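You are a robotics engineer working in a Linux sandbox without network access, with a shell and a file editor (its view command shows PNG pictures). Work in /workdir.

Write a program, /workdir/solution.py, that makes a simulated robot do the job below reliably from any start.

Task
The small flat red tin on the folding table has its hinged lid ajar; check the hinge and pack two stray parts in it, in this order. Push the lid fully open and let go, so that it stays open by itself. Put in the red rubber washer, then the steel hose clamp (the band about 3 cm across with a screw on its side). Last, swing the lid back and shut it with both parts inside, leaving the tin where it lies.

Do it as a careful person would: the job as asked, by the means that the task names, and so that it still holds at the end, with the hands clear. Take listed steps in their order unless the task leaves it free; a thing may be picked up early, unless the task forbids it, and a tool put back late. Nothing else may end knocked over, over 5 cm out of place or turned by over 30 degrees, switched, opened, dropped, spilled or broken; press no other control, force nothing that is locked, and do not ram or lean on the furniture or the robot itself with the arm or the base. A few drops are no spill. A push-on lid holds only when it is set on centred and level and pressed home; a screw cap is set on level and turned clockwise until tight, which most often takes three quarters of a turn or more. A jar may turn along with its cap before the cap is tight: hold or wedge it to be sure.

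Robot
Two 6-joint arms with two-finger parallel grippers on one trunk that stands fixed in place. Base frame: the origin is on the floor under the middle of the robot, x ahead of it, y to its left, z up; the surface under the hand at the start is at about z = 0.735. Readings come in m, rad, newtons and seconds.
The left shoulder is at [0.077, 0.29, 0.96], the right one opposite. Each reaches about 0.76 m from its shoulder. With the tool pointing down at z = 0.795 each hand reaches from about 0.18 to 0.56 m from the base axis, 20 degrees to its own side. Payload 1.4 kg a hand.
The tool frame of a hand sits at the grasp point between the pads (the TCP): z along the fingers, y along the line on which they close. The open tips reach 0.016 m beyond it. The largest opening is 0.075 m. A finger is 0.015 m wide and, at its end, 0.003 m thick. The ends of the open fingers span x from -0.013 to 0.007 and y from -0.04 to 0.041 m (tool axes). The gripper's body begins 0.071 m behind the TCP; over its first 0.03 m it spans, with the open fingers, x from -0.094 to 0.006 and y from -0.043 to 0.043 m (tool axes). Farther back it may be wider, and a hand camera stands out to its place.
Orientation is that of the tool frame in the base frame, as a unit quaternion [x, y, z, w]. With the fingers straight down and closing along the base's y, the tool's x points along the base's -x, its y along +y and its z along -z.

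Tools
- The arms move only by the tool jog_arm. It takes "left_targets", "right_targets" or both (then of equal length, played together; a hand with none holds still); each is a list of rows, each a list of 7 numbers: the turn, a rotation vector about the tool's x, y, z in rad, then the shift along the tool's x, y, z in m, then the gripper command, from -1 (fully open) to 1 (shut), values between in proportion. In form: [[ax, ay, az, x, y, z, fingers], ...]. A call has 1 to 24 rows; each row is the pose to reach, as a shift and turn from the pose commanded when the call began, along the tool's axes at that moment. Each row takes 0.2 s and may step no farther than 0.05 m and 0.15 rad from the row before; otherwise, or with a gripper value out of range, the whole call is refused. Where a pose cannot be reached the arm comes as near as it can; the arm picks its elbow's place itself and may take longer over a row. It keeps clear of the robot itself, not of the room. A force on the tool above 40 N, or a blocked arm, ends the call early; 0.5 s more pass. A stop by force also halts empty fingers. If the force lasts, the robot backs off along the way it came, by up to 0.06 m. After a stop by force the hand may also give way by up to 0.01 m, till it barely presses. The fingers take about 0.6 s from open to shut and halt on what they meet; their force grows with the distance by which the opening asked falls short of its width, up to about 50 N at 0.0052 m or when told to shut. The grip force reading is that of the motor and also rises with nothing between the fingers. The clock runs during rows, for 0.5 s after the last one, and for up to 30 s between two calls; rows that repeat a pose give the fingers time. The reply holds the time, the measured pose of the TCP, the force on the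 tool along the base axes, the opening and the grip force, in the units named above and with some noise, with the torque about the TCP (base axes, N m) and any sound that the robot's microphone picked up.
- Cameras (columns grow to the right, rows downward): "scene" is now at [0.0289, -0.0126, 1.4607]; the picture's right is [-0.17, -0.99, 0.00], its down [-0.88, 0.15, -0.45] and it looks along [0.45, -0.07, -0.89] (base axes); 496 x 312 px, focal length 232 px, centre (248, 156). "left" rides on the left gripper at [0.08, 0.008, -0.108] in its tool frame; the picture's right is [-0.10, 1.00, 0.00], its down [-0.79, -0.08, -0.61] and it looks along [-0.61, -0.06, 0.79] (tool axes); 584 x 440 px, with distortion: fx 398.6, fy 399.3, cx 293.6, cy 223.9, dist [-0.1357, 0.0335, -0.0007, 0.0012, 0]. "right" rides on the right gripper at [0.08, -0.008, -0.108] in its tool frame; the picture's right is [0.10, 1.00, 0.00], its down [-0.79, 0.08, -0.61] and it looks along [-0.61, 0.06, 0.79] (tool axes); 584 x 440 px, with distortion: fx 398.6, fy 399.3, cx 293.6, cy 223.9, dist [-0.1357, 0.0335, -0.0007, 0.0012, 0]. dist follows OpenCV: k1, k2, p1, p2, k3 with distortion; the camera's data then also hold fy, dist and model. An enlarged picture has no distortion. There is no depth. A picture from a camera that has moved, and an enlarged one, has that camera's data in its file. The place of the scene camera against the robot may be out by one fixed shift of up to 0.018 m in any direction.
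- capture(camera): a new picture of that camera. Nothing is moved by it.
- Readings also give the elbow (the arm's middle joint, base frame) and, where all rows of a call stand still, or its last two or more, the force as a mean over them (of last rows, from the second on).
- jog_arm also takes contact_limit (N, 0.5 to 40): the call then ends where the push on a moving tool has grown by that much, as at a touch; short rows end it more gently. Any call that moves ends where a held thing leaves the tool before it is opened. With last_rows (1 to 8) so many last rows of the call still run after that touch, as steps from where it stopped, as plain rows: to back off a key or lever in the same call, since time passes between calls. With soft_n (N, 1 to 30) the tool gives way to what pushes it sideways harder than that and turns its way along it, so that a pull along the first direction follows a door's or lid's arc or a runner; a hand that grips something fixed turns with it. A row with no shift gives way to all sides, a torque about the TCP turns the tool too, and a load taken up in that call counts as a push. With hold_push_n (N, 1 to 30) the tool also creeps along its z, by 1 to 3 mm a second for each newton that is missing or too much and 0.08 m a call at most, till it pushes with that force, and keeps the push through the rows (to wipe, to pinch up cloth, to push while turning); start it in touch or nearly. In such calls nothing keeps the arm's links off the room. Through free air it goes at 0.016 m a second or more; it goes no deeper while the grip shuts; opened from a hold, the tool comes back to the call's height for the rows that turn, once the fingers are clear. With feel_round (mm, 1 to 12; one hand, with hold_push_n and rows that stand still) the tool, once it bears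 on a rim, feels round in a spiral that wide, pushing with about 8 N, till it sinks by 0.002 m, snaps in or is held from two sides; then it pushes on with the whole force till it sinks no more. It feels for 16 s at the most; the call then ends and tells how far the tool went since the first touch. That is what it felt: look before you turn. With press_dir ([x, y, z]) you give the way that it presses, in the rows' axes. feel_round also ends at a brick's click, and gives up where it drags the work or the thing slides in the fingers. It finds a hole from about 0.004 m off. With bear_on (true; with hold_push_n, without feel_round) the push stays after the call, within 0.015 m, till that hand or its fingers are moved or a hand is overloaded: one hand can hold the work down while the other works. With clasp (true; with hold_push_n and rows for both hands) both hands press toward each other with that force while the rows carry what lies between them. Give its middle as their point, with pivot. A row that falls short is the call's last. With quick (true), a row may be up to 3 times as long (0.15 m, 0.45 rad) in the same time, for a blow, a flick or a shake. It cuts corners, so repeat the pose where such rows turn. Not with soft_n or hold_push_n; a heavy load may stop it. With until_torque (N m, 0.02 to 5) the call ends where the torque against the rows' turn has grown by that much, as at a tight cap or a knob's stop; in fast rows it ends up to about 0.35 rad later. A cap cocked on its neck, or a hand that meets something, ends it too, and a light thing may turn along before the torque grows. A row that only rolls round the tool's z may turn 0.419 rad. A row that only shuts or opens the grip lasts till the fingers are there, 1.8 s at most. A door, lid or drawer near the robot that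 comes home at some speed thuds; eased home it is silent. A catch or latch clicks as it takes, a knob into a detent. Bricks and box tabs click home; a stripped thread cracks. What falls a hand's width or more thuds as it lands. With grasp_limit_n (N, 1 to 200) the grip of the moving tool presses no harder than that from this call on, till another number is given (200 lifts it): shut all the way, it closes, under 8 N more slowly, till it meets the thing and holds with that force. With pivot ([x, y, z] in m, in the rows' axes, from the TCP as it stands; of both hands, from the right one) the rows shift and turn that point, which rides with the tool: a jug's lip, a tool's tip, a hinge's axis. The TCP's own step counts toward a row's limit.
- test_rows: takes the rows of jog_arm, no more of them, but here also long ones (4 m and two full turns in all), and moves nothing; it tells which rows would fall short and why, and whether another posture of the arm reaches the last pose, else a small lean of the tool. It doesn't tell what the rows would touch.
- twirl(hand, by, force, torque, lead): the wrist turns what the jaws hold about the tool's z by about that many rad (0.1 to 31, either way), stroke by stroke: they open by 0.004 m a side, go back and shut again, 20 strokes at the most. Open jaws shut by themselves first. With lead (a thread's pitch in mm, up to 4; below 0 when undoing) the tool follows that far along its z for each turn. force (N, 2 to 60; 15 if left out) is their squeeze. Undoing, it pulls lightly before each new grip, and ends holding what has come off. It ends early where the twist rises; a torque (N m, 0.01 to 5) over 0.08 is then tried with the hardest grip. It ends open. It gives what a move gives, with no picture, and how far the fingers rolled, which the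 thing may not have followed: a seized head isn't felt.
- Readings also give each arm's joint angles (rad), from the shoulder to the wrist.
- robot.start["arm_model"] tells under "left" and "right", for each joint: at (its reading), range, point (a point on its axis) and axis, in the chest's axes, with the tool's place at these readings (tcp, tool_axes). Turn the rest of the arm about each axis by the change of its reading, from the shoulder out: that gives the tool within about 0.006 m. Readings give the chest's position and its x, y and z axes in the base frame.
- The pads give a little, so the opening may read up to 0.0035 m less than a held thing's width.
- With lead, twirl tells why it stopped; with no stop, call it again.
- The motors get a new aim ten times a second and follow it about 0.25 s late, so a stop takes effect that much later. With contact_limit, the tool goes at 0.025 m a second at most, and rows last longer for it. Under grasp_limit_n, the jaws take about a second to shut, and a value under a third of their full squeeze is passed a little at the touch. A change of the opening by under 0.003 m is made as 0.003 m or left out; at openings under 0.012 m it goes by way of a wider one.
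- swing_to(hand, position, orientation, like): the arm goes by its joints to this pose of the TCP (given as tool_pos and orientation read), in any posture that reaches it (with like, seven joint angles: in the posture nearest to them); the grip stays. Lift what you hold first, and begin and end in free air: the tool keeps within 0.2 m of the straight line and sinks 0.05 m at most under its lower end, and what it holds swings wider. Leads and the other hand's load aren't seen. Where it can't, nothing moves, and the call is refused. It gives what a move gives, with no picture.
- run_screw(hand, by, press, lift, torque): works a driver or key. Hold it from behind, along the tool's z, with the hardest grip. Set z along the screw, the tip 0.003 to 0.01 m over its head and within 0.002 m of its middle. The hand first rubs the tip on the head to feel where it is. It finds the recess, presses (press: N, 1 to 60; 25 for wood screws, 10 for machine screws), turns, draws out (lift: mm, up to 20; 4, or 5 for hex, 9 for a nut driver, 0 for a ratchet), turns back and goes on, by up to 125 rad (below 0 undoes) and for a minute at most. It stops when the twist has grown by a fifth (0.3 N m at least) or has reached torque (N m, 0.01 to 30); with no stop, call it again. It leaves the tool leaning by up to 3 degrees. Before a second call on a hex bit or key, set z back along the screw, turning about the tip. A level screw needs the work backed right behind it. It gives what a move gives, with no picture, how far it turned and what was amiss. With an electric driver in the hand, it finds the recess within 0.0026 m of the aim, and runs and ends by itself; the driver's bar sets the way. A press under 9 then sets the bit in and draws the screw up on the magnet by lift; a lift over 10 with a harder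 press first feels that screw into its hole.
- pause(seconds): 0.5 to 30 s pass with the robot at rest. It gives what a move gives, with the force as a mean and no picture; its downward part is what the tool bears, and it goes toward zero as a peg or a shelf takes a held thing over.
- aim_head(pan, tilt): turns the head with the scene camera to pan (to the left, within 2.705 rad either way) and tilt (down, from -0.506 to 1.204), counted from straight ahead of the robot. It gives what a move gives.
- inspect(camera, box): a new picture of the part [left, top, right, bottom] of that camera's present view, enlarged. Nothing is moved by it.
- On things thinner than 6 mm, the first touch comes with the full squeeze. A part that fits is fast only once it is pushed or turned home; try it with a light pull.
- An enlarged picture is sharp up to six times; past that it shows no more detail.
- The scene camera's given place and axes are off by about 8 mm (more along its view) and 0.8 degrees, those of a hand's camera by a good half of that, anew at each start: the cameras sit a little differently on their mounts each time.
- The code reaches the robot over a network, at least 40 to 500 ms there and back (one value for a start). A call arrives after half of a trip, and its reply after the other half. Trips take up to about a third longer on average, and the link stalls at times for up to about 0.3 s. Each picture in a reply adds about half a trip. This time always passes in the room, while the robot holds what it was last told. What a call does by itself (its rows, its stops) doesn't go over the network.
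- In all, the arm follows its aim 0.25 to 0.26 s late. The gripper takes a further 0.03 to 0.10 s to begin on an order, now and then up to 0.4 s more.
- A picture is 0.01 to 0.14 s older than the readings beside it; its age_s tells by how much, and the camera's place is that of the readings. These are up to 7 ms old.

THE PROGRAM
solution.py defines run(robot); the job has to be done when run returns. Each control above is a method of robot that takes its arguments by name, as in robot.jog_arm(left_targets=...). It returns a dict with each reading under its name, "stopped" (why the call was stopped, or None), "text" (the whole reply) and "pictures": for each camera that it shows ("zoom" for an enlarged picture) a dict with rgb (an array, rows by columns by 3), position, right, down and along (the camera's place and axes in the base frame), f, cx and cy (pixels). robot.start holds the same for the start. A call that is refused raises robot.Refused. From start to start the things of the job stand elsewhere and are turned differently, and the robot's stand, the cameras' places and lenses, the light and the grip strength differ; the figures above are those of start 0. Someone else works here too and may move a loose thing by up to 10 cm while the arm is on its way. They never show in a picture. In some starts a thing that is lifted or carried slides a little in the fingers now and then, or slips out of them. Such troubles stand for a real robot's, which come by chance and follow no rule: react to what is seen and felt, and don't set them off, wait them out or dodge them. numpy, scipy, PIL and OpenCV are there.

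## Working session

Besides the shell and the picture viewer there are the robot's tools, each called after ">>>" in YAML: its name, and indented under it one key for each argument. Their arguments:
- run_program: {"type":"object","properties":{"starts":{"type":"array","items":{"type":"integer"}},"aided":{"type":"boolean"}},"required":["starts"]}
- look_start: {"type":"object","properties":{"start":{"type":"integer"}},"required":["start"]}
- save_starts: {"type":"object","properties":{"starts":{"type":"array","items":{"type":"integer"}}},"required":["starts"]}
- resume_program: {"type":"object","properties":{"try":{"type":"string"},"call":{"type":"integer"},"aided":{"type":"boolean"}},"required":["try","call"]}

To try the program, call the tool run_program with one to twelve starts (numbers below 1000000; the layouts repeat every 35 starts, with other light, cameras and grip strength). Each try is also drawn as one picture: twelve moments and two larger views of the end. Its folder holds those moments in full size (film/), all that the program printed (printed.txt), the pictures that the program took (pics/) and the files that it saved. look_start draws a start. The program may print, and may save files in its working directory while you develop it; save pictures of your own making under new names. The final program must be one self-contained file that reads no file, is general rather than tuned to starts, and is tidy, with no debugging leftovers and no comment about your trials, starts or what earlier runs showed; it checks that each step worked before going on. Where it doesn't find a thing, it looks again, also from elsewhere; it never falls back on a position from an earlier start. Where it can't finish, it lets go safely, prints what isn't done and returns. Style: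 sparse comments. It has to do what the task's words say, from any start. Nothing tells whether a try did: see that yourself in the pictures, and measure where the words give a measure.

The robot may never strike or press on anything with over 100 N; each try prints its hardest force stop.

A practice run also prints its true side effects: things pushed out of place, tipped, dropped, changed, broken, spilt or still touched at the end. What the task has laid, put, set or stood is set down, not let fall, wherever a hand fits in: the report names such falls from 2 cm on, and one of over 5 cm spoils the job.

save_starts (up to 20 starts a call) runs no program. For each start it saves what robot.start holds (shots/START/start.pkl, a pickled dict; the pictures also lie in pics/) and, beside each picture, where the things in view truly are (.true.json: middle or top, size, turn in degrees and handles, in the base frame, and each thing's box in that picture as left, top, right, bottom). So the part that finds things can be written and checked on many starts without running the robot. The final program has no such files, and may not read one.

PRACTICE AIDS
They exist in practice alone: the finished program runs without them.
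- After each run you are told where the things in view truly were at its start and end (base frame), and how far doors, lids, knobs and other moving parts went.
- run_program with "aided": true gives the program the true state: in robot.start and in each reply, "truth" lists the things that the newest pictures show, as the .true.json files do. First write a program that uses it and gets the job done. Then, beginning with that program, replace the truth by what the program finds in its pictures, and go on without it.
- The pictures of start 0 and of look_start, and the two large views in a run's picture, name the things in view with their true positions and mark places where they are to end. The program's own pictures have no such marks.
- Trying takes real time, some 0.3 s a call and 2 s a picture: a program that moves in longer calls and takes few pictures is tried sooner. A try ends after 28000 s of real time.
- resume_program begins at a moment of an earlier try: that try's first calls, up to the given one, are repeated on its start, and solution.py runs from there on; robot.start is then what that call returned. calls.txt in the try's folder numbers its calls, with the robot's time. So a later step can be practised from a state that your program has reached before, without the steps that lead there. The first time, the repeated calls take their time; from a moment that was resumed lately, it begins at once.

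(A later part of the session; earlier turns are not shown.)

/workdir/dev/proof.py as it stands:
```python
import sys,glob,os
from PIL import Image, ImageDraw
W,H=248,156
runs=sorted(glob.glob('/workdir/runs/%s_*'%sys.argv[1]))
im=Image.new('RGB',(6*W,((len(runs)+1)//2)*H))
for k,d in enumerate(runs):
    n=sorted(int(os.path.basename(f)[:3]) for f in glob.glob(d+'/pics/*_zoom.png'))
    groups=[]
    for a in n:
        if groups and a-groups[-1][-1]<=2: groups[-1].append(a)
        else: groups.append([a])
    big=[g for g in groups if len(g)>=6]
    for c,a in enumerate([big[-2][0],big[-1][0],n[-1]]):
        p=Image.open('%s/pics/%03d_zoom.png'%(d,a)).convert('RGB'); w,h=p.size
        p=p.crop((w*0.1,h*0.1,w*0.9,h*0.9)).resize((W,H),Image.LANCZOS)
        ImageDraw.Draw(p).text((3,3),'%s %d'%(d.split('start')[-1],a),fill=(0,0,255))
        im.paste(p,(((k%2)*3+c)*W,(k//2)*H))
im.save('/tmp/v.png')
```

View /tmp/v2.png

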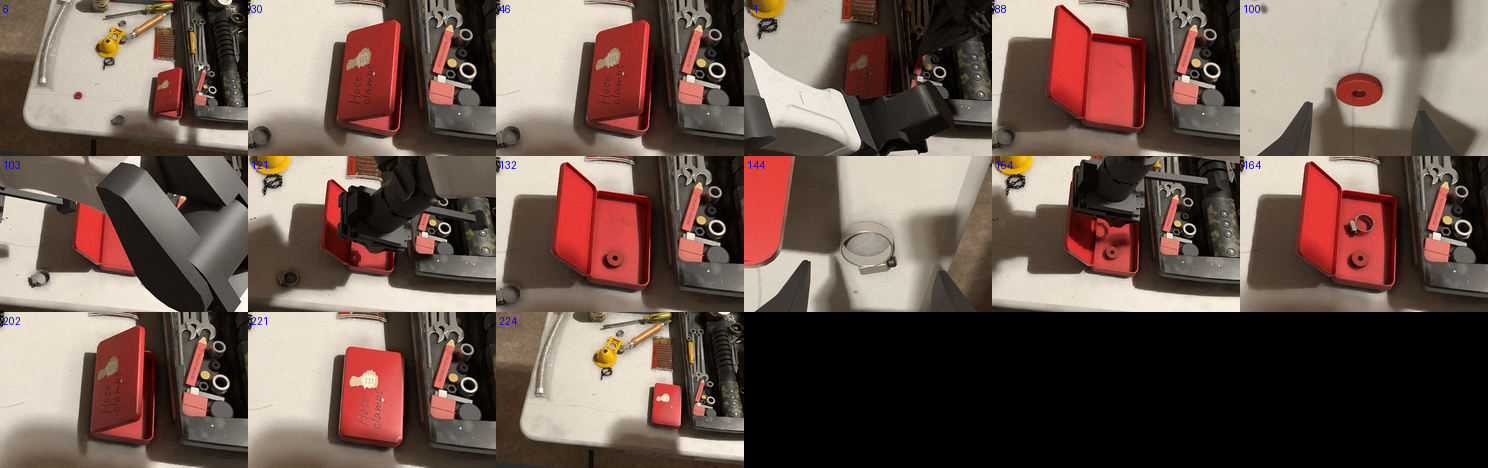

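>>> run_program:
  starts: [1047,1048,1049,1050,1051,1052,1053,1054,1055,1056,1057,1058]

```text
start 1047: the program ran to its end; ended at 338 s after 183 calls; force stops 0; side effects: none; picture: runs/046_start1047/film.png
truly, at the start (base frame, m): red tin lid middle [0.449, -0.017, 0.781], turned to 44.7 degrees (shut 0.0, open 130.0); new washer middle [0.423, 0.178, 0.738], turned -42.0 degrees; hose clamp tin middle [0.448, -0.005, 0.744], turned -176.0 degrees; hose clamp middle [0.419, 0.073, 0.739], turned -12.0 degrees; rubber eraser block middle [0.415, -0.116, 0.747], turned -10.0 degrees; rubber stopper middle [0.413, -0.149, 0.746], turned 0.0 degrees; square key middle [0.436, -0.134, 0.742], turned -101.0 degrees; dark nut middle [0.448, -0.133, 0.741], turned 0.0 degrees; steel coupler middle [0.452, -0.152, 0.744], turned 0.0 degrees; brass slug middle [0.464, -0.135, 0.741], turned 0.0 degrees; flux brush middle [0.477, -0.095, 0.741], turned 3.0 degrees; carpenter pencil middle [0.479, -0.125, 0.741], turned -18.0 degrees; rubber washer middle [0.48, -0.15, 0.74], turned 0.0 degrees; green cap middle [0.424, -0.269, 0.744], turned 0.0 degrees; large socket middle [0.499, -0.151, 0.748], turned 0.0 degrees; left tool box latch middle [0.357, -0.435, 0.924], turned to 84.0 degrees (shut 0.0, open 100.0)
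truly, at the end (base frame, m): red tin lid middle [0.449, -0.005, 0.755], turned to -0.0 degrees (shut 0.0, open 130.0); new washer middle [0.422, 0.0, 0.742], turned -62.0 degrees; hose clamp tin middle [0.449, -0.005, 0.744], turned -176.0 degrees; hose clamp middle [0.476, -0.01, 0.743], turned -36.0 degrees; left tool box latch middle [0.357, -0.435, 0.924], turned to 84.0 degrees (shut 0.0, open 100.0); parts dish middle [0.472, -0.415, 0.83], turned 1.0 degrees; bagged brass nuts middle [0.478, -0.472, 0.825], turned 1.0 degrees; green cap middle [0.424, -0.269, 0.744], turned 0.0 degrees; bagged slip washers middle [0.472, -0.531, 0.826], turned 6.0 degrees; pocket screwdriver middle [0.483, -0.257, 0.744], turned -4.0 degrees; fittings box middle [0.47, -0.5, 0.775], turned 0.0 degrees; rivet sachet middle [0.587, -0.425, 0.845], turned -98.0 degrees; steel spacer middle [0.497, -0.275, 0.741], turned 0.0 degrees; putty tub lid middle [0.588, -0.421, 0.841], turned 0.0 degrees; rubber stopper middle [0.413, -0.149, 0.746], turned 0.0 degrees; steel ferrule middle [0.495, -0.246, 0.742], turned 0.0 degrees
truly, parts that move: red tin lid turns from 0 (shut) to 130 (open) degrees: 44.7 at the start, -0 to 130 on the way, -0 at the end; left tool box latch turns from 0 (shut) to 100 (open) degrees: 84 at the start, 84 to 84 on the way, 84 at the end; large roller wheel turns from 0 (shut) to 360 (open) degrees: 0.7 at the start, 0.7 to 0.7 on the way, 0.7 at the end
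Done: both parts are in the tin and its lid is shut.

start 1048: the program ran to its end; ended at 355 s after 179 calls; force stops 0; side effects: none; picture: runs/046_start1048/film.png
truly, at the start (base frame, m): red tin lid middle [0.426, -0.073, 0.781], turned to 45.0 degrees (shut 0.0, open 130.0); new washer middle [0.361, 0.123, 0.738], turned -16.0 degrees; hose clamp tin middle [0.425, -0.084, 0.744], turned -5.0 degrees; hose clamp middle [0.332, 0.012, 0.739], turned 171.0 degrees; rubber stopper middle [0.413, -0.199, 0.746], turned 0.0 degrees; rubber eraser block middle [0.415, -0.166, 0.747], turned -10.0 degrees; square key middle [0.436, -0.184, 0.742], turned -101.0 degrees; steel coupler middle [0.452, -0.202, 0.744], turned 0.0 degrees; dark nut middle [0.448, -0.183, 0.741], turned 0.0 degrees; brass slug middle [0.464, -0.185, 0.741], turned 0.0 degrees; green cap middle [0.424, -0.319, 0.744], turned 0.0 degrees; rubber washer middle [0.48, -0.2, 0.74], turned 0.0 degrees; carpenter pencil middle [0.479, -0.175, 0.741], turned -18.0 degrees; large socket middle [0.499, -0.201, 0.748], turned 0.0 degrees; pocket screwdriver middle [0.483, -0.307, 0.744], turned -4.0 degrees; flux brush middle [0.477, -0.145, 0.741], turned 3.0 degrees
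truly, at the end (base frame, m): red tin lid middle [0.427, -0.083, 0.755], turned to -0.0 degrees (shut 0.0, open 130.0); new washer middle [0.403, -0.085, 0.742], turned -35.0 degrees; hose clamp tin middle [0.427, -0.083, 0.744], turned -5.0 degrees; left tool box latch middle [0.357, -0.485, 0.924], turned to 84.0 degrees (shut 0.0, open 100.0); parts dish middle [0.472, -0.465, 0.83], turned 1.0 degrees; green cap middle [0.424, -0.319, 0.744], turned 0.0 degrees; cotter pin middle [0.489, -0.48, 0.822], turned 13.0 degrees; bagged brass nuts middle [0.478, -0.522, 0.825], turned 1.0 degrees; pocket screwdriver middle [0.483, -0.307, 0.744], turned -4.0 degrees; rubber stopper middle [0.413, -0.199, 0.746], turned 0.0 degrees; steel spacer middle [0.497, -0.325, 0.741], turned 0.0 degrees; steel ferrule middle [0.495, -0.296, 0.742], turned 0.0 degrees; steel coupler middle [0.452, -0.202, 0.744], turned 0.0 degrees; rubber eraser block middle [0.415, -0.166, 0.747], turned -10.0 degrees; square key middle [0.436, -0.184, 0.742], turned -101.0 degrees; dark nut middle [0.448, -0.183, 0.741], turned 0.0 degrees
truly, parts that move: red tin lid turns from 0 (shut) to 130 (open) degrees: 45 at the start, -0 to 130 on the way, -0 at the end; left tool box latch turns from 0 (shut) to 100 (open) degrees: 84 at the start, 84 to 84 on the way, 84 at the end; large roller wheel turns from 0 (shut) to 360 (open) degrees: 0.7 at the start, 0.7 to 0.7 on the way, 0.7 at the end
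Done: both parts are in the tin and its lid is shut.

start 1049: the program ran to its end; ended at 325 s after 167 calls; force stops 0; side effects: none; picture: runs/046_start1049/film.png
truly, at the start (base frame, m): red tin lid middle [0.443, -0.002, 0.781], turned to 44.7 degrees (shut 0.0, open 130.0); new washer middle [0.44, 0.236, 0.738], turned 68.0 degrees; hose clamp tin middle [0.438, 0.009, 0.744], turned -156.0 degrees; hose clamp middle [0.329, 0.059, 0.739], turned -1.0 degrees; rubber eraser block middle [0.415, -0.116, 0.747], turned -10.0 degrees; rubber stopper middle [0.413, -0.149, 0.746], turned 0.0 degrees; square key middle [0.436, -0.134, 0.742], turned -101.0 degrees; dark nut middle [0.448, -0.133, 0.741], turned 0.0 degrees; steel coupler middle [0.452, -0.152, 0.744], turned 0.0 degrees; brass slug middle [0.464, -0.135, 0.741], turned 0.0 degrees; flux brush middle [0.477, -0.095, 0.741], turned 3.0 degrees; carpenter pencil middle [0.479, -0.125, 0.741], turned -18.0 degrees; rubber washer middle [0.48, -0.15, 0.74], turned 0.0 degrees; large socket middle [0.499, -0.151, 0.748], turned 0.0 degrees; green cap middle [0.424, -0.269, 0.744], turned 0.0 degrees; pocket screwdriver middle [0.483, -0.257, 0.744], turned -4.0 degrees
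truly, at the end (base frame, m): red tin lid middle [0.439, 0.008, 0.755], turned to -0.0 degrees (shut 0.0, open 130.0); new washer middle [0.459, 0.024, 0.742], turned 36.0 degrees; hose clamp tin middle [0.439, 0.008, 0.744], turned -156.0 degrees; hose clamp middle [0.418, 0.005, 0.743], turned -27.0 degrees; left tool box latch middle [0.357, -0.434, 0.924], turned to 84.0 degrees (shut 0.0, open 100.0); parts dish middle [0.472, -0.415, 0.83], turned 1.0 degrees; bagged brass nuts middle [0.478, -0.472, 0.825], turned 1.0 degrees; green cap middle [0.424, -0.269, 0.744], turned 0.0 degrees; bagged slip washers middle [0.472, -0.531, 0.826], turned 6.0 degrees; pocket screwdriver middle [0.483, -0.257, 0.744], turned -4.0 degrees; fittings box middle [0.47, -0.5, 0.775], turned 0.0 degrees; rivet sachet middle [0.587, -0.425, 0.845], turned -98.0 degrees; steel spacer middle [0.497, -0.275, 0.741], turned 0.0 degrees; putty tub lid middle [0.588, -0.421, 0.841], turned 0.0 degrees; steel ferrule middle [0.495, -0.246, 0.742], turned 0.0 degrees; rubber stopper middle [0.413, -0.149, 0.746], turned 0.0 degrees
truly, parts that move: red tin lid turns from 0 (shut) to 130 (open) degrees: 44.7 at the start, -0 to 130 on the way, -0 at the end; left tool box latch turns from 0 (shut) to 100 (open) degrees: 84 at the start, 84 to 84 on the way, 84 at the end; large roller wheel turns from 0 (shut) to 360 (open) degrees: 0.7 at the start, 0.7 to 0.7 on the way, 0.7 at the end
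Done: both parts are in the tin and its lid is shut.

start 1050: the program ran to its end; ended at 392 s after 209 calls; force stops 0; side effects: none; picture: runs/046_start1050/film.png
truly, at the start (base frame, m): red tin lid middle [0.51, -0.001, 0.781], turned to 44.7 degrees (shut 0.0, open 130.0); new washer middle [0.517, 0.119, 0.738], turned -90.0 degrees; hose clamp tin middle [0.509, -0.013, 0.744], turned -4.0 degrees; hose clamp middle [0.456, 0.061, 0.739], turned 143.0 degrees; rubber stopper middle [0.463, -0.149, 0.746], turned 0.0 degrees; rubber eraser block middle [0.465, -0.116, 0.747], turned -10.0 degrees; square key middle [0.486, -0.134, 0.742], turned -101.0 degrees; steel coupler middle [0.502, -0.152, 0.744], turned 0.0 degrees; dark nut middle [0.498, -0.133, 0.741], turned 0.0 degrees; brass slug middle [0.514, -0.135, 0.741], turned 0.0 degrees; green cap middle [0.474, -0.269, 0.744], turned 0.0 degrees; carpenter pencil middle [0.529, -0.125, 0.741], turned -18.0 degrees; rubber washer middle [0.53, -0.15, 0.74], turned 0.0 degrees; flux brush middle [0.527, -0.095, 0.741], turned 3.0 degrees; large socket middle [0.549, -0.151, 0.748], turned 0.0 degrees; pocket screwdriver middle [0.533, -0.257, 0.744], turned -4.0 degrees
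truly, at the end (base frame, m): red tin lid middle [0.509, -0.013, 0.755], turned to -0.0 degrees (shut 0.0, open 130.0); hose clamp tin middle [0.509, -0.013, 0.744], turned -4.0 degrees; left tool box latch middle [0.407, -0.435, 0.924], turned to 84.0 degrees (shut 0.0, open 100.0); parts dish middle [0.522, -0.415, 0.83], turned 1.0 degrees; bagged brass nuts middle [0.528, -0.472, 0.825], turned 1.0 degrees; green cap middle [0.474, -0.269, 0.744], turned 0.0 degrees; bagged slip washers middle [0.522, -0.531, 0.826], turned 6.0 degrees; pocket screwdriver middle [0.533, -0.257, 0.744], turned -4.0 degrees; fittings box middle [0.52, -0.5, 0.775], turned 0.0 degrees; rubber stopper middle [0.463, -0.149, 0.746], turned 0.0 degrees; steel spacer middle [0.547, -0.275, 0.741], turned 0.0 degrees; steel ferrule middle [0.545, -0.246, 0.742], turned 0.0 degrees; rubber eraser block middle [0.465, -0.116, 0.747], turned -10.0 degrees; steel coupler middle [0.502, -0.152, 0.744], turned 0.0 degrees; rivet sachet middle [0.637, -0.425, 0.845], turned -98.0 degrees; putty tub lid middle [0.638, -0.421, 0.841], turned 0.0 degrees
truly, parts that move: red tin lid turns from 0 (shut) to 130 (open) degrees: 44.7 at the start, -0 to 130 on the way, -0 at the end; left tool box latch turns from 0 (shut) to 100 (open) degrees: 84 at the start, 84 to 84 on the way, 84 at the end; large roller wheel turns from 0 (shut) to 360 (open) degrees: 0.7 at the start, 0.7 to 0.7 on the way, 0.7 at the end
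Done: both parts are in the tin and its lid is shut.

start 1051: the program ran to its end; ended at 445 s after 187 calls; force stops 0; side effects: none; picture: runs/046_start1051/film.png
truly, at the start (base frame, m): red tin lid middle [0.354, 0.059, 0.781], turned to 44.7 degrees (shut 0.0, open 130.0); new washer middle [0.337, 0.216, 0.738], turned 34.0 degrees; hose clamp tin middle [0.355, 0.047, 0.744], turned 6.0 degrees; hose clamp middle [0.385, 0.238, 0.739], turned 29.0 degrees; rubber eraser block middle [0.365, -0.116, 0.747], turned -10.0 degrees; rubber stopper middle [0.363, -0.149, 0.746], turned 0.0 degrees; square key middle [0.386, -0.134, 0.742], turned -101.0 degrees; dark nut middle [0.398, -0.133, 0.741], turned 0.0 degrees; flux brush middle [0.427, -0.095, 0.741], turned 3.0 degrees; steel coupler middle [0.402, -0.152, 0.744], turned 0.0 degrees; carpenter pencil middle [0.429, -0.125, 0.741], turned -18.0 degrees; flapper chain middle [0.465, 0.138, 0.738], turned -90.0 degrees; green cap middle [0.374, -0.269, 0.744], turned 0.0 degrees; yellow pencil middle [0.512, -0.091, 0.744], turned -177.0 degrees; pocket screwdriver middle [0.433, -0.257, 0.744], turned -4.0 degrees; bagged supply tube middle [0.546, 0.309, 0.745], turned -2.0 degrees
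truly, at the end (base frame, m): red tin lid middle [0.355, 0.053, 0.755], turned to -0.0 degrees (shut 0.0, open 130.0); new washer middle [0.332, 0.054, 0.742], turned -19.0 degrees; hose clamp tin middle [0.355, 0.053, 0.744], turned 2.0 degrees; hose clamp middle [0.381, 0.052, 0.743], turned -43.0 degrees; left tool box latch middle [0.307, -0.435, 0.924], turned to 84.0 degrees (shut 0.0, open 100.0); screw packet middle [0.419, -0.404, 0.825], turned 4.0 degrees; parts dish middle [0.422, -0.415, 0.83], turned 1.0 degrees; cotter pin middle [0.439, -0.43, 0.822], turned 13.0 degrees; bagged brass nuts middle [0.428, -0.472, 0.825], turned 1.0 degrees; torch tip box middle [0.423, -0.407, 0.778], turned 0.0 degrees; green cap middle [0.374, -0.269, 0.744], turned 0.0 degrees; bagged slip washers middle [0.422, -0.531, 0.826], turned 6.0 degrees; rivet sachet middle [0.537, -0.425, 0.845], turned -98.0 degrees; putty tub lid middle [0.538, -0.421, 0.841], turned 0.0 degrees; sealant can cap middle [0.53, -0.527, 0.908], turned 0.0 degrees; pocket screwdriver middle [0.433, -0.257, 0.744], turned -4.0 degrees
truly, parts that move: red tin lid turns from 0 (shut) to 130 (open) degrees: 44.7 at the start, -0 to 130 on the way, -0 at the end; left tool box latch turns from 0 (shut) to 100 (open) degrees: 84 at the start, 84 to 84 on the way, 84 at the end; large roller wheel turns from 0 (shut) to 360 (open) degrees: 0.7 at the start, 0.7 to 0.7 on the way, 0.7 at the end
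Backing off: the washer is not where it was
Done: both parts are in the tin and its lid is shut.

start 1052: the program ran to its end; ended at 440 s after 228 calls; force stops 0; side effects: none; picture: runs/046_start1052/film.png
truly, at the start (base frame, m): red tin lid middle [0.426, -0.123, 0.781], turned to 45.0 degrees (shut 0.0, open 130.0); new washer middle [0.371, -0.042, 0.738], turned -16.0 degrees; hose clamp tin middle [0.425, -0.134, 0.744], turned -5.0 degrees; hose clamp middle [0.481, 0.033, 0.739], turned 89.0 degrees; rubber stopper middle [0.413, -0.249, 0.746], turned 0.0 degrees; green cap middle [0.424, -0.369, 0.744], turned 0.0 degrees; left tool box latch middle [0.357, -0.535, 0.924], turned to 84.0 degrees (shut 0.0, open 100.0); bright nut middle [0.412, -0.389, 0.741], turned 0.0 degrees; rubber eraser block middle [0.415, -0.216, 0.747], turned -10.0 degrees; steel coupler middle [0.452, -0.252, 0.744], turned 0.0 degrees; pocket screwdriver middle [0.483, -0.357, 0.744], turned -4.0 degrees; square key middle [0.436, -0.234, 0.742], turned -101.0 degrees; dark nut middle [0.448, -0.233, 0.741], turned 0.0 degrees; brass slug middle [0.464, -0.235, 0.741], turned 0.0 degrees; steel ferrule middle [0.495, -0.346, 0.742], turned 0.0 degrees; rubber washer middle [0.48, -0.25, 0.74], turned 0.0 degrees
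truly, at the end (base frame, m): red tin lid middle [0.428, -0.134, 0.755], turned to -0.0 degrees (shut 0.0, open 130.0); hose clamp tin middle [0.428, -0.134, 0.744], turned -5.0 degrees; left tool box latch middle [0.357, -0.535, 0.924], turned to 84.0 degrees (shut 0.0, open 100.0); green cap middle [0.424, -0.369, 0.744], turned 0.0 degrees; rubber stopper middle [0.413, -0.249, 0.746], turned 0.0 degrees; parts dish middle [0.472, -0.515, 0.83], turned 1.0 degrees; rubber eraser block middle [0.415, -0.216, 0.747], turned -10.0 degrees; pocket screwdriver middle [0.483, -0.357, 0.744], turned -4.0 degrees; steel coupler middle [0.452, -0.252, 0.744], turned 0.0 degrees; square key middle [0.436, -0.234, 0.742], turned -101.0 degrees; dark nut middle [0.448, -0.233, 0.741], turned 0.0 degrees; brass slug middle [0.464, -0.235, 0.741], turned 0.0 degrees; steel ferrule middle [0.495, -0.346, 0.742], turned 0.0 degrees; rubber washer middle [0.48, -0.25, 0.74], turned 0.0 degrees; steel spacer middle [0.497, -0.375, 0.741], turned 0.0 degrees; large socket middle [0.499, -0.251, 0.748], turned 0.0 degrees
truly, parts that move: red tin lid turns from 0 (shut) to 130 (open) degrees: 45 at the start, -0 to 130 on the way, -0 at the end; left tool box latch turns from 0 (shut) to 100 (open) degrees: 84 at the start, 84 to 84 on the way, 84 at the end; large roller wheel turns from 0 (shut) to 360 (open) degrees: 0.7 at the start, 0.7 to 0.7 on the way, 0.7 at the end
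Done: both parts are in the tin and its lid is shut.

start 1053: the program ran to its end; ended at 410 s after 214 calls; force stops 0; side effects: none; picture: runs/046_start1053/film.png
truly, at the start (base frame, m): red tin lid middle [0.376, -0.073, 0.781], turned to 45.0 degrees (shut 0.0, open 130.0); new washer middle [0.367, 0.145, 0.738], turned -85.0 degrees; hose clamp tin middle [0.375, -0.084, 0.744], turned -5.0 degrees; hose clamp middle [0.356, -0.006, 0.739], turned 167.0 degrees; rubber stopper middle [0.363, -0.199, 0.746], turned 0.0 degrees; rubber eraser block middle [0.365, -0.166, 0.747], turned -10.0 degrees; steel coupler middle [0.402, -0.202, 0.744], turned 0.0 degrees; square key middle [0.386, -0.184, 0.742], turned -101.0 degrees; dark nut middle [0.398, -0.183, 0.741], turned 0.0 degrees; brass slug middle [0.414, -0.185, 0.741], turned 0.0 degrees; rubber washer middle [0.43, -0.2, 0.74], turned 0.0 degrees; carpenter pencil middle [0.429, -0.175, 0.741], turned -18.0 degrees; large socket middle [0.449, -0.201, 0.748], turned 0.0 degrees; flux brush middle [0.427, -0.145, 0.741], turned 3.0 degrees; green cap middle [0.374, -0.319, 0.744], turned 0.0 degrees; flapper chain middle [0.465, 0.088, 0.738], turned -90.0 degrees
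truly, at the end (base frame, m): red tin lid middle [0.376, -0.082, 0.755], turned to -0.0 degrees (shut 0.0, open 130.0); hose clamp tin middle [0.376, -0.082, 0.744], turned -4.0 degrees; left tool box latch middle [0.307, -0.485, 0.924], turned to 84.0 degrees (shut 0.0, open 100.0); screw packet middle [0.419, -0.454, 0.825], turned 4.0 degrees; parts dish middle [0.422, -0.465, 0.83], turned 1.0 degrees; cotter pin middle [0.439, -0.48, 0.822], turned 13.0 degrees; bright nut middle [0.362, -0.339, 0.741], turned 0.0 degrees; green cap middle [0.374, -0.319, 0.744], turned 0.0 degrees; bagged brass nuts middle [0.428, -0.522, 0.825], turned 1.0 degrees; pocket screwdriver middle [0.433, -0.307, 0.744], turned -4.0 degrees; rubber stopper middle [0.363, -0.199, 0.746], turned 0.0 degrees; steel spacer middle [0.447, -0.325, 0.741], turned 0.0 degrees; steel ferrule middle [0.445, -0.296, 0.742], turned 0.0 degrees; steel coupler middle [0.402, -0.202, 0.744], turned 0.0 degrees; rivet sachet middle [0.537, -0.475, 0.845], turned -98.0 degrees; putty tub lid middle [0.538, -0.471, 0.841], turned 0.0 degrees
truly, parts that move: red tin lid turns from 0 (shut) to 130 (open) degrees: 45 at the start, -0 to 130 on the way, -0 at the end; left tool box latch turns from 0 (shut) to 100 (open) degrees: 84 at the start, 84 to 84 on the way, 84 at the end; large roller wheel turns from 0 (shut) to 360 (open) degrees: 0.7 at the start, 0.7 to 0.7 on the way, 0.7 at the end
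Done: both parts are in the tin and its lid is shut.

start 1054: the program ran to its end; ended at 334 s after 175 calls; force stops 0; side effects: none; picture: runs/046_start1054/film.png
truly, at the start (base frame, m): red tin lid middle [0.371, -0.038, 0.781], turned to 44.7 degrees (shut 0.0, open 130.0); new washer middle [0.279, 0.127, 0.738], turned 88.0 degrees; hose clamp tin middle [0.363, -0.03, 0.744], turned -136.0 degrees; hose clamp middle [0.31, 0.165, 0.739], turned -169.0 degrees; rubber eraser block middle [0.365, -0.166, 0.747], turned -10.0 degrees; rubber stopper middle [0.363, -0.199, 0.746], turned 0.0 degrees; square key middle [0.386, -0.184, 0.742], turned -101.0 degrees; dark nut middle [0.398, -0.183, 0.741], turned 0.0 degrees; steel coupler middle [0.402, -0.202, 0.744], turned 0.0 degrees; flux brush middle [0.427, -0.145, 0.741], turned 3.0 degrees; brass slug middle [0.414, -0.185, 0.741], turned 0.0 degrees; flapper chain middle [0.465, 0.088, 0.738], turned -90.0 degrees; carpenter pencil middle [0.429, -0.175, 0.741], turned -18.0 degrees; rubber washer middle [0.43, -0.2, 0.74], turned 0.0 degrees; large socket middle [0.449, -0.201, 0.748], turned 0.0 degrees; toilet flapper middle [0.538, 0.09, 0.754], turned -23.0 degrees
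truly, at the end (base frame, m): red tin lid middle [0.363, -0.032, 0.755], turned to -0.0 degrees (shut 0.0, open 130.0); new washer middle [0.373, -0.009, 0.742], turned 83.0 degrees; hose clamp tin middle [0.363, -0.032, 0.744], turned -135.0 degrees; hose clamp middle [0.339, -0.043, 0.743], turned 152.0 degrees; left tool box latch middle [0.307, -0.485, 0.924], turned to 84.0 degrees (shut 0.0, open 100.0); screw packet middle [0.419, -0.454, 0.825], turned 4.0 degrees; parts dish middle [0.422, -0.465, 0.83], turned 1.0 degrees; cotter pin middle [0.439, -0.48, 0.822], turned 13.0 degrees; green cap middle [0.374, -0.319, 0.744], turned 0.0 degrees; bagged brass nuts middle [0.428, -0.522, 0.825], turned 1.0 degrees; pocket screwdriver middle [0.433, -0.307, 0.744], turned -4.0 degrees; rubber stopper middle [0.363, -0.199, 0.746], turned 0.0 degrees; steel spacer middle [0.447, -0.325, 0.741], turned 0.0 degrees; steel ferrule middle [0.445, -0.296, 0.742], turned 0.0 degrees; steel coupler middle [0.402, -0.202, 0.744], turned 0.0 degrees; rivet sachet middle [0.537, -0.475, 0.845], turned -98.0 degrees
truly, parts that move: red tin lid turns from 0 (shut) to 130 (open) degrees: 44.7 at the start, -0 to 130 on the way, -0 at the end; large roller wheel turns from 0 (shut) to 360 (open) degrees: 0.7 at the start, 0.7 to 0.7 on the way, 0.7 at the end; left tool box latch turns from 0 (shut) to 100 (open) degrees: 84 at the start, 84 to 84 on the way, 84 at the end
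Done: both parts are in the tin and its lid is shut.

start 1055: the program ran to its end; ended at 399 s after 186 calls; force stops 0; side effects: none; picture: runs/046_start1055/film.png
truly, at the start (base frame, m): red tin lid middle [0.426, -0.123, 0.781], turned to 45.0 degrees (shut 0.0, open 130.0); new washer middle [0.408, -0.016, 0.738], turned -22.0 degrees; hose clamp tin middle [0.425, -0.134, 0.744], turned -5.0 degrees; hose clamp middle [0.37, 0.154, 0.739], turned -93.0 degrees; rubber stopper middle [0.413, -0.249, 0.746], turned 0.0 degrees; rubber eraser block middle [0.415, -0.216, 0.747], turned -10.0 degrees; square key middle [0.436, -0.234, 0.742], turned -101.0 degrees; steel coupler middle [0.452, -0.252, 0.744], turned 0.0 degrees; dark nut middle [0.448, -0.233, 0.741], turned 0.0 degrees; brass slug middle [0.464, -0.235, 0.741], turned 0.0 degrees; rubber washer middle [0.48, -0.25, 0.74], turned 0.0 degrees; carpenter pencil middle [0.479, -0.225, 0.741], turned -18.0 degrees; large socket middle [0.499, -0.251, 0.748], turned 0.0 degrees; green cap middle [0.424, -0.369, 0.744], turned 0.0 degrees; flux brush middle [0.477, -0.195, 0.741], turned 3.0 degrees; pocket screwdriver middle [0.483, -0.357, 0.744], turned -4.0 degrees
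truly, at the end (base frame, m): red tin lid middle [0.426, -0.131, 0.755], turned to -0.0 degrees (shut 0.0, open 130.0); new washer middle [0.4, -0.132, 0.742], turned -26.0 degrees; hose clamp tin middle [0.426, -0.131, 0.744], turned -5.0 degrees; hose clamp middle [0.449, -0.134, 0.743], turned -133.0 degrees; left tool box latch middle [0.357, -0.535, 0.924], turned to 84.0 degrees (shut 0.0, open 100.0); green cap middle [0.424, -0.369, 0.744], turned 0.0 degrees; rubber stopper middle [0.413, -0.249, 0.746], turned 0.0 degrees; parts dish middle [0.472, -0.515, 0.83], turned 1.0 degrees; rubber eraser block middle [0.415, -0.216, 0.747], turned -10.0 degrees; pocket screwdriver middle [0.483, -0.357, 0.744], turned -4.0 degrees; steel coupler middle [0.452, -0.252, 0.744], turned 0.0 degrees; square key middle [0.436, -0.234, 0.742], turned -101.0 degrees; dark nut middle [0.448, -0.233, 0.741], turned 0.0 degrees; brass slug middle [0.464, -0.235, 0.741], turned 0.0 degrees; steel ferrule middle [0.495, -0.346, 0.742], turned 0.0 degrees; steel spacer middle [0.497, -0.375, 0.741], turned 0.0 degrees
truly, parts that move: red tin lid turns from 0 (shut) to 130 (open) degrees: 45 at the start, -0 to 130 on the way, -0 at the end; left tool box latch turns from 0 (shut) to 100 (open) degrees: 84 at the start, 84 to 84 on the way, 84 at the end; large roller wheel turns from 0 (shut) to 360 (open) degrees: 0.7 at the start, 0.7 to 0.7 on the way, 0.7 at the end
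Done: both parts are in the tin and its lid is shut.

start 1056: the program ran to its end; ended at 403 s after 170 calls; force stops 0; side effects: none; picture: runs/046_start1056/film.png
truly, at the start (base frame, m): red tin lid middle [0.401, -0.094, 0.781], turned to 44.7 degrees (shut 0.0, open 130.0); new washer middle [0.295, -0.003, 0.738], turned 70.0 degrees; hose clamp tin middle [0.403, -0.105, 0.744], turned 9.0 degrees; hose clamp middle [0.313, 0.045, 0.739], turned -112.0 degrees; rubber eraser block middle [0.365, -0.216, 0.747], turned -10.0 degrees; flapper chain middle [0.465, 0.038, 0.738], turned -90.0 degrees; rubber stopper middle [0.363, -0.249, 0.746], turned 0.0 degrees; square key middle [0.386, -0.234, 0.742], turned -101.0 degrees; dark nut middle [0.398, -0.233, 0.741], turned 0.0 degrees; steel coupler middle [0.402, -0.252, 0.744], turned 0.0 degrees; brass slug middle [0.414, -0.235, 0.741], turned 0.0 degrees; flux brush middle [0.427, -0.195, 0.741], turned 3.0 degrees; carpenter pencil middle [0.429, -0.225, 0.741], turned -18.0 degrees; rubber washer middle [0.43, -0.25, 0.74], turned 0.0 degrees; large socket middle [0.449, -0.251, 0.748], turned 0.0 degrees; toilet flapper middle [0.538, 0.04, 0.754], turned -23.0 degrees
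truly, at the end (base frame, m): red tin lid middle [0.403, -0.105, 0.755], turned to -0.0 degrees (shut 0.0, open 130.0); hose clamp tin middle [0.403, -0.105, 0.744], turned 9.0 degrees; hose clamp middle [0.425, -0.103, 0.743], turned -109.0 degrees; left tool box latch middle [0.307, -0.535, 0.924], turned to 84.0 degrees (shut 0.0, open 100.0); screw packet middle [0.419, -0.504, 0.825], turned 4.0 degrees; green cap middle [0.374, -0.369, 0.744], turned 0.0 degrees; bright nut middle [0.362, -0.389, 0.741], turned 0.0 degrees; rubber stopper middle [0.363, -0.249, 0.746], turned 0.0 degrees; parts dish middle [0.422, -0.515, 0.83], turned 1.0 degrees; pocket screwdriver middle [0.433, -0.357, 0.744], turned -4.0 degrees; rubber eraser block middle [0.365, -0.216, 0.747], turned -10.0 degrees; steel coupler middle [0.402, -0.252, 0.744], turned 0.0 degrees; square key middle [0.386, -0.234, 0.742], turned -101.0 degrees; dark nut middle [0.398, -0.233, 0.741], turned 0.0 degrees; cotter pin middle [0.439, -0.53, 0.822], turned 13.0 degrees; steel ferrule middle [0.445, -0.346, 0.742], turned 0.0 degrees
truly, parts that move: red tin lid turns from 0 (shut) to 130 (open) degrees: 44.7 at the start, -0 to 130 on the way, -0 at the end; left tool box latch turns from 0 (shut) to 100 (open) degrees: 84 at the start, 84 to 84 on the way, 84 at the end; large roller wheel turns from 0 (shut) to 360 (open) degrees: 0.7 at the start, 0.7 to 0.7 on the way, 0.7 at the end
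Done: both parts are in the tin and its lid is shut.

start 1057: the program ran to its end; ended at 336 s after 180 calls; force stops 0; side effects: none; picture: runs/046_start1057/film.png
truly, at the start (base frame, m): red tin lid middle [0.359, -0.032, 0.781], turned to 44.7 degrees (shut 0.0, open 130.0); new washer middle [0.458, 0.085, 0.738], turned 49.0 degrees; hose clamp tin middle [0.349, -0.026, 0.744], turned -120.0 degrees; hose clamp middle [0.463, 0.131, 0.739], turned -36.0 degrees; rubber eraser block middle [0.415, -0.166, 0.747], turned -10.0 degrees; rubber stopper middle [0.413, -0.199, 0.746], turned 0.0 degrees; square key middle [0.436, -0.184, 0.742], turned -101.0 degrees; flapper chain middle [0.515, 0.088, 0.738], turned -90.0 degrees; dark nut middle [0.448, -0.183, 0.741], turned 0.0 degrees; steel coupler middle [0.452, -0.202, 0.744], turned 0.0 degrees; brass slug middle [0.464, -0.185, 0.741], turned 0.0 degrees; flux brush middle [0.477, -0.145, 0.741], turned 3.0 degrees; carpenter pencil middle [0.479, -0.175, 0.741], turned -18.0 degrees; rubber washer middle [0.48, -0.2, 0.74], turned 0.0 degrees; large socket middle [0.499, -0.201, 0.748], turned 0.0 degrees; toilet flapper middle [0.588, 0.09, 0.754], turned -23.0 degrees
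truly, at the end (base frame, m): red tin lid middle [0.35, -0.027, 0.755], turned to -0.0 degrees (shut 0.0, open 130.0); new washer middle [0.354, -0.002, 0.742], turned 60.0 degrees; hose clamp tin middle [0.35, -0.027, 0.744], turned -118.0 degrees; hose clamp middle [0.334, -0.047, 0.743], turned -37.0 degrees; left tool box latch middle [0.357, -0.485, 0.924], turned to 84.0 degrees (shut 0.0, open 100.0); parts dish middle [0.472, -0.465, 0.83], turned 1.0 degrees; green cap middle [0.424, -0.319, 0.744], turned 0.0 degrees; pocket screwdriver middle [0.483, -0.307, 0.744], turned -4.0 degrees; bagged brass nuts middle [0.478, -0.522, 0.825], turned 1.0 degrees; rubber stopper middle [0.413, -0.199, 0.746], turned 0.0 degrees; steel ferrule middle [0.495, -0.296, 0.742], turned 0.0 degrees; steel spacer middle [0.497, -0.325, 0.741], turned 0.0 degrees; steel coupler middle [0.452, -0.202, 0.744], turned 0.0 degrees; rubber eraser block middle [0.415, -0.166, 0.747], turned -10.0 degrees; square key middle [0.436, -0.184, 0.742], turned -101.0 degrees; dark nut middle [0.448, -0.183, 0.741], turned 0.0 degrees
truly, parts that move: red tin lid turns from 0 (shut) to 130 (open) degrees: 44.7 at the start, -0 to 130 on the way, -0 at the end; left tool box latch turns from 0 (shut) to 100 (open) degrees: 84 at the start, 84 to 84 on the way, 84 at the end; large roller wheel turns from 0 (shut) to 360 (open) degrees: 0.7 at the start, 0.7 to 0.7 on the way, 0.7 at the end
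Done: both parts are in the tin and its lid is shut.

start 1058: the program ran to its end; ended at 369 s after 179 calls; force stops 0; side effects: none; picture: runs/046_start1058/film.png
truly, at the start (base frame, m): red tin lid middle [0.446, -0.047, 0.781], turned to 44.7 degrees (shut 0.0, open 130.0); new washer middle [0.314, 0.222, 0.738], turned 16.0 degrees; hose clamp tin middle [0.447, -0.059, 0.744], turned 5.0 degrees; hose clamp middle [0.454, 0.121, 0.739], turned 66.0 degrees; rubber eraser block middle [0.415, -0.166, 0.747], turned -10.0 degrees; rubber stopper middle [0.413, -0.199, 0.746], turned 0.0 degrees; square key middle [0.436, -0.184, 0.742], turned -101.0 degrees; dark nut middle [0.448, -0.183, 0.741], turned 0.0 degrees; steel coupler middle [0.452, -0.202, 0.744], turned 0.0 degrees; brass slug middle [0.464, -0.185, 0.741], turned 0.0 degrees; flux brush middle [0.477, -0.145, 0.741], turned 3.0 degrees; carpenter pencil middle [0.479, -0.175, 0.741], turned -18.0 degrees; rubber washer middle [0.48, -0.2, 0.74], turned 0.0 degrees; large socket middle [0.499, -0.201, 0.748], turned 0.0 degrees; green cap middle [0.424, -0.319, 0.744], turned 0.0 degrees; pocket screwdriver middle [0.483, -0.307, 0.744], turned -4.0 degrees
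truly, at the end (base frame, m): red tin lid middle [0.448, -0.058, 0.755], turned to -0.0 degrees (shut 0.0, open 130.0); new washer middle [0.424, -0.067, 0.742], turned -14.0 degrees; hose clamp tin middle [0.448, -0.058, 0.744], turned 5.0 degrees; hose clamp middle [0.472, -0.049, 0.743], turned 86.0 degrees; left tool box latch middle [0.357, -0.485, 0.924], turned to 84.0 degrees (shut 0.0, open 100.0); parts dish middle [0.472, -0.465, 0.83], turned 1.0 degrees; green cap middle [0.424, -0.319, 0.744], turned 0.0 degrees; cotter pin middle [0.489, -0.48, 0.822], turned 13.0 degrees; pocket screwdriver middle [0.483, -0.307, 0.744], turned -4.0 degrees; bagged brass nuts middle [0.478, -0.522, 0.825], turned 1.0 degrees; rubber stopper middle [0.413, -0.199, 0.746], turned 0.0 degrees; rubber eraser block middle [0.415, -0.166, 0.747], turned -10.0 degrees; steel ferrule middle [0.495, -0.296, 0.742], turned 0.0 degrees; steel spacer middle [0.497, -0.325, 0.741], turned 0.0 degrees; steel coupler middle [0.452, -0.202, 0.744], turned 0.0 degrees; square key middle [0.436, -0.184, 0.742], turned -101.0 degrees
truly, parts that move: red tin lid turns from 0 (shut) to 130 (open) degrees: 44.7 at the start, -0 to 130 on the way, -0 at the end; left tool box latch turns from 0 (shut) to 100 (open) degrees: 84 at the start, 84 to 84 on the way, 84 at the end; large roller wheel turns from 0 (shut) to 360 (open) degrees: 0.7 at the start, 0.7 to 0.7 on the way, 0.7 at the end
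Done: both parts are in the tin and its lid is shut.
```

```bash
cd /workdir; python dev/proof.py 046
```

```text
(no output)
```

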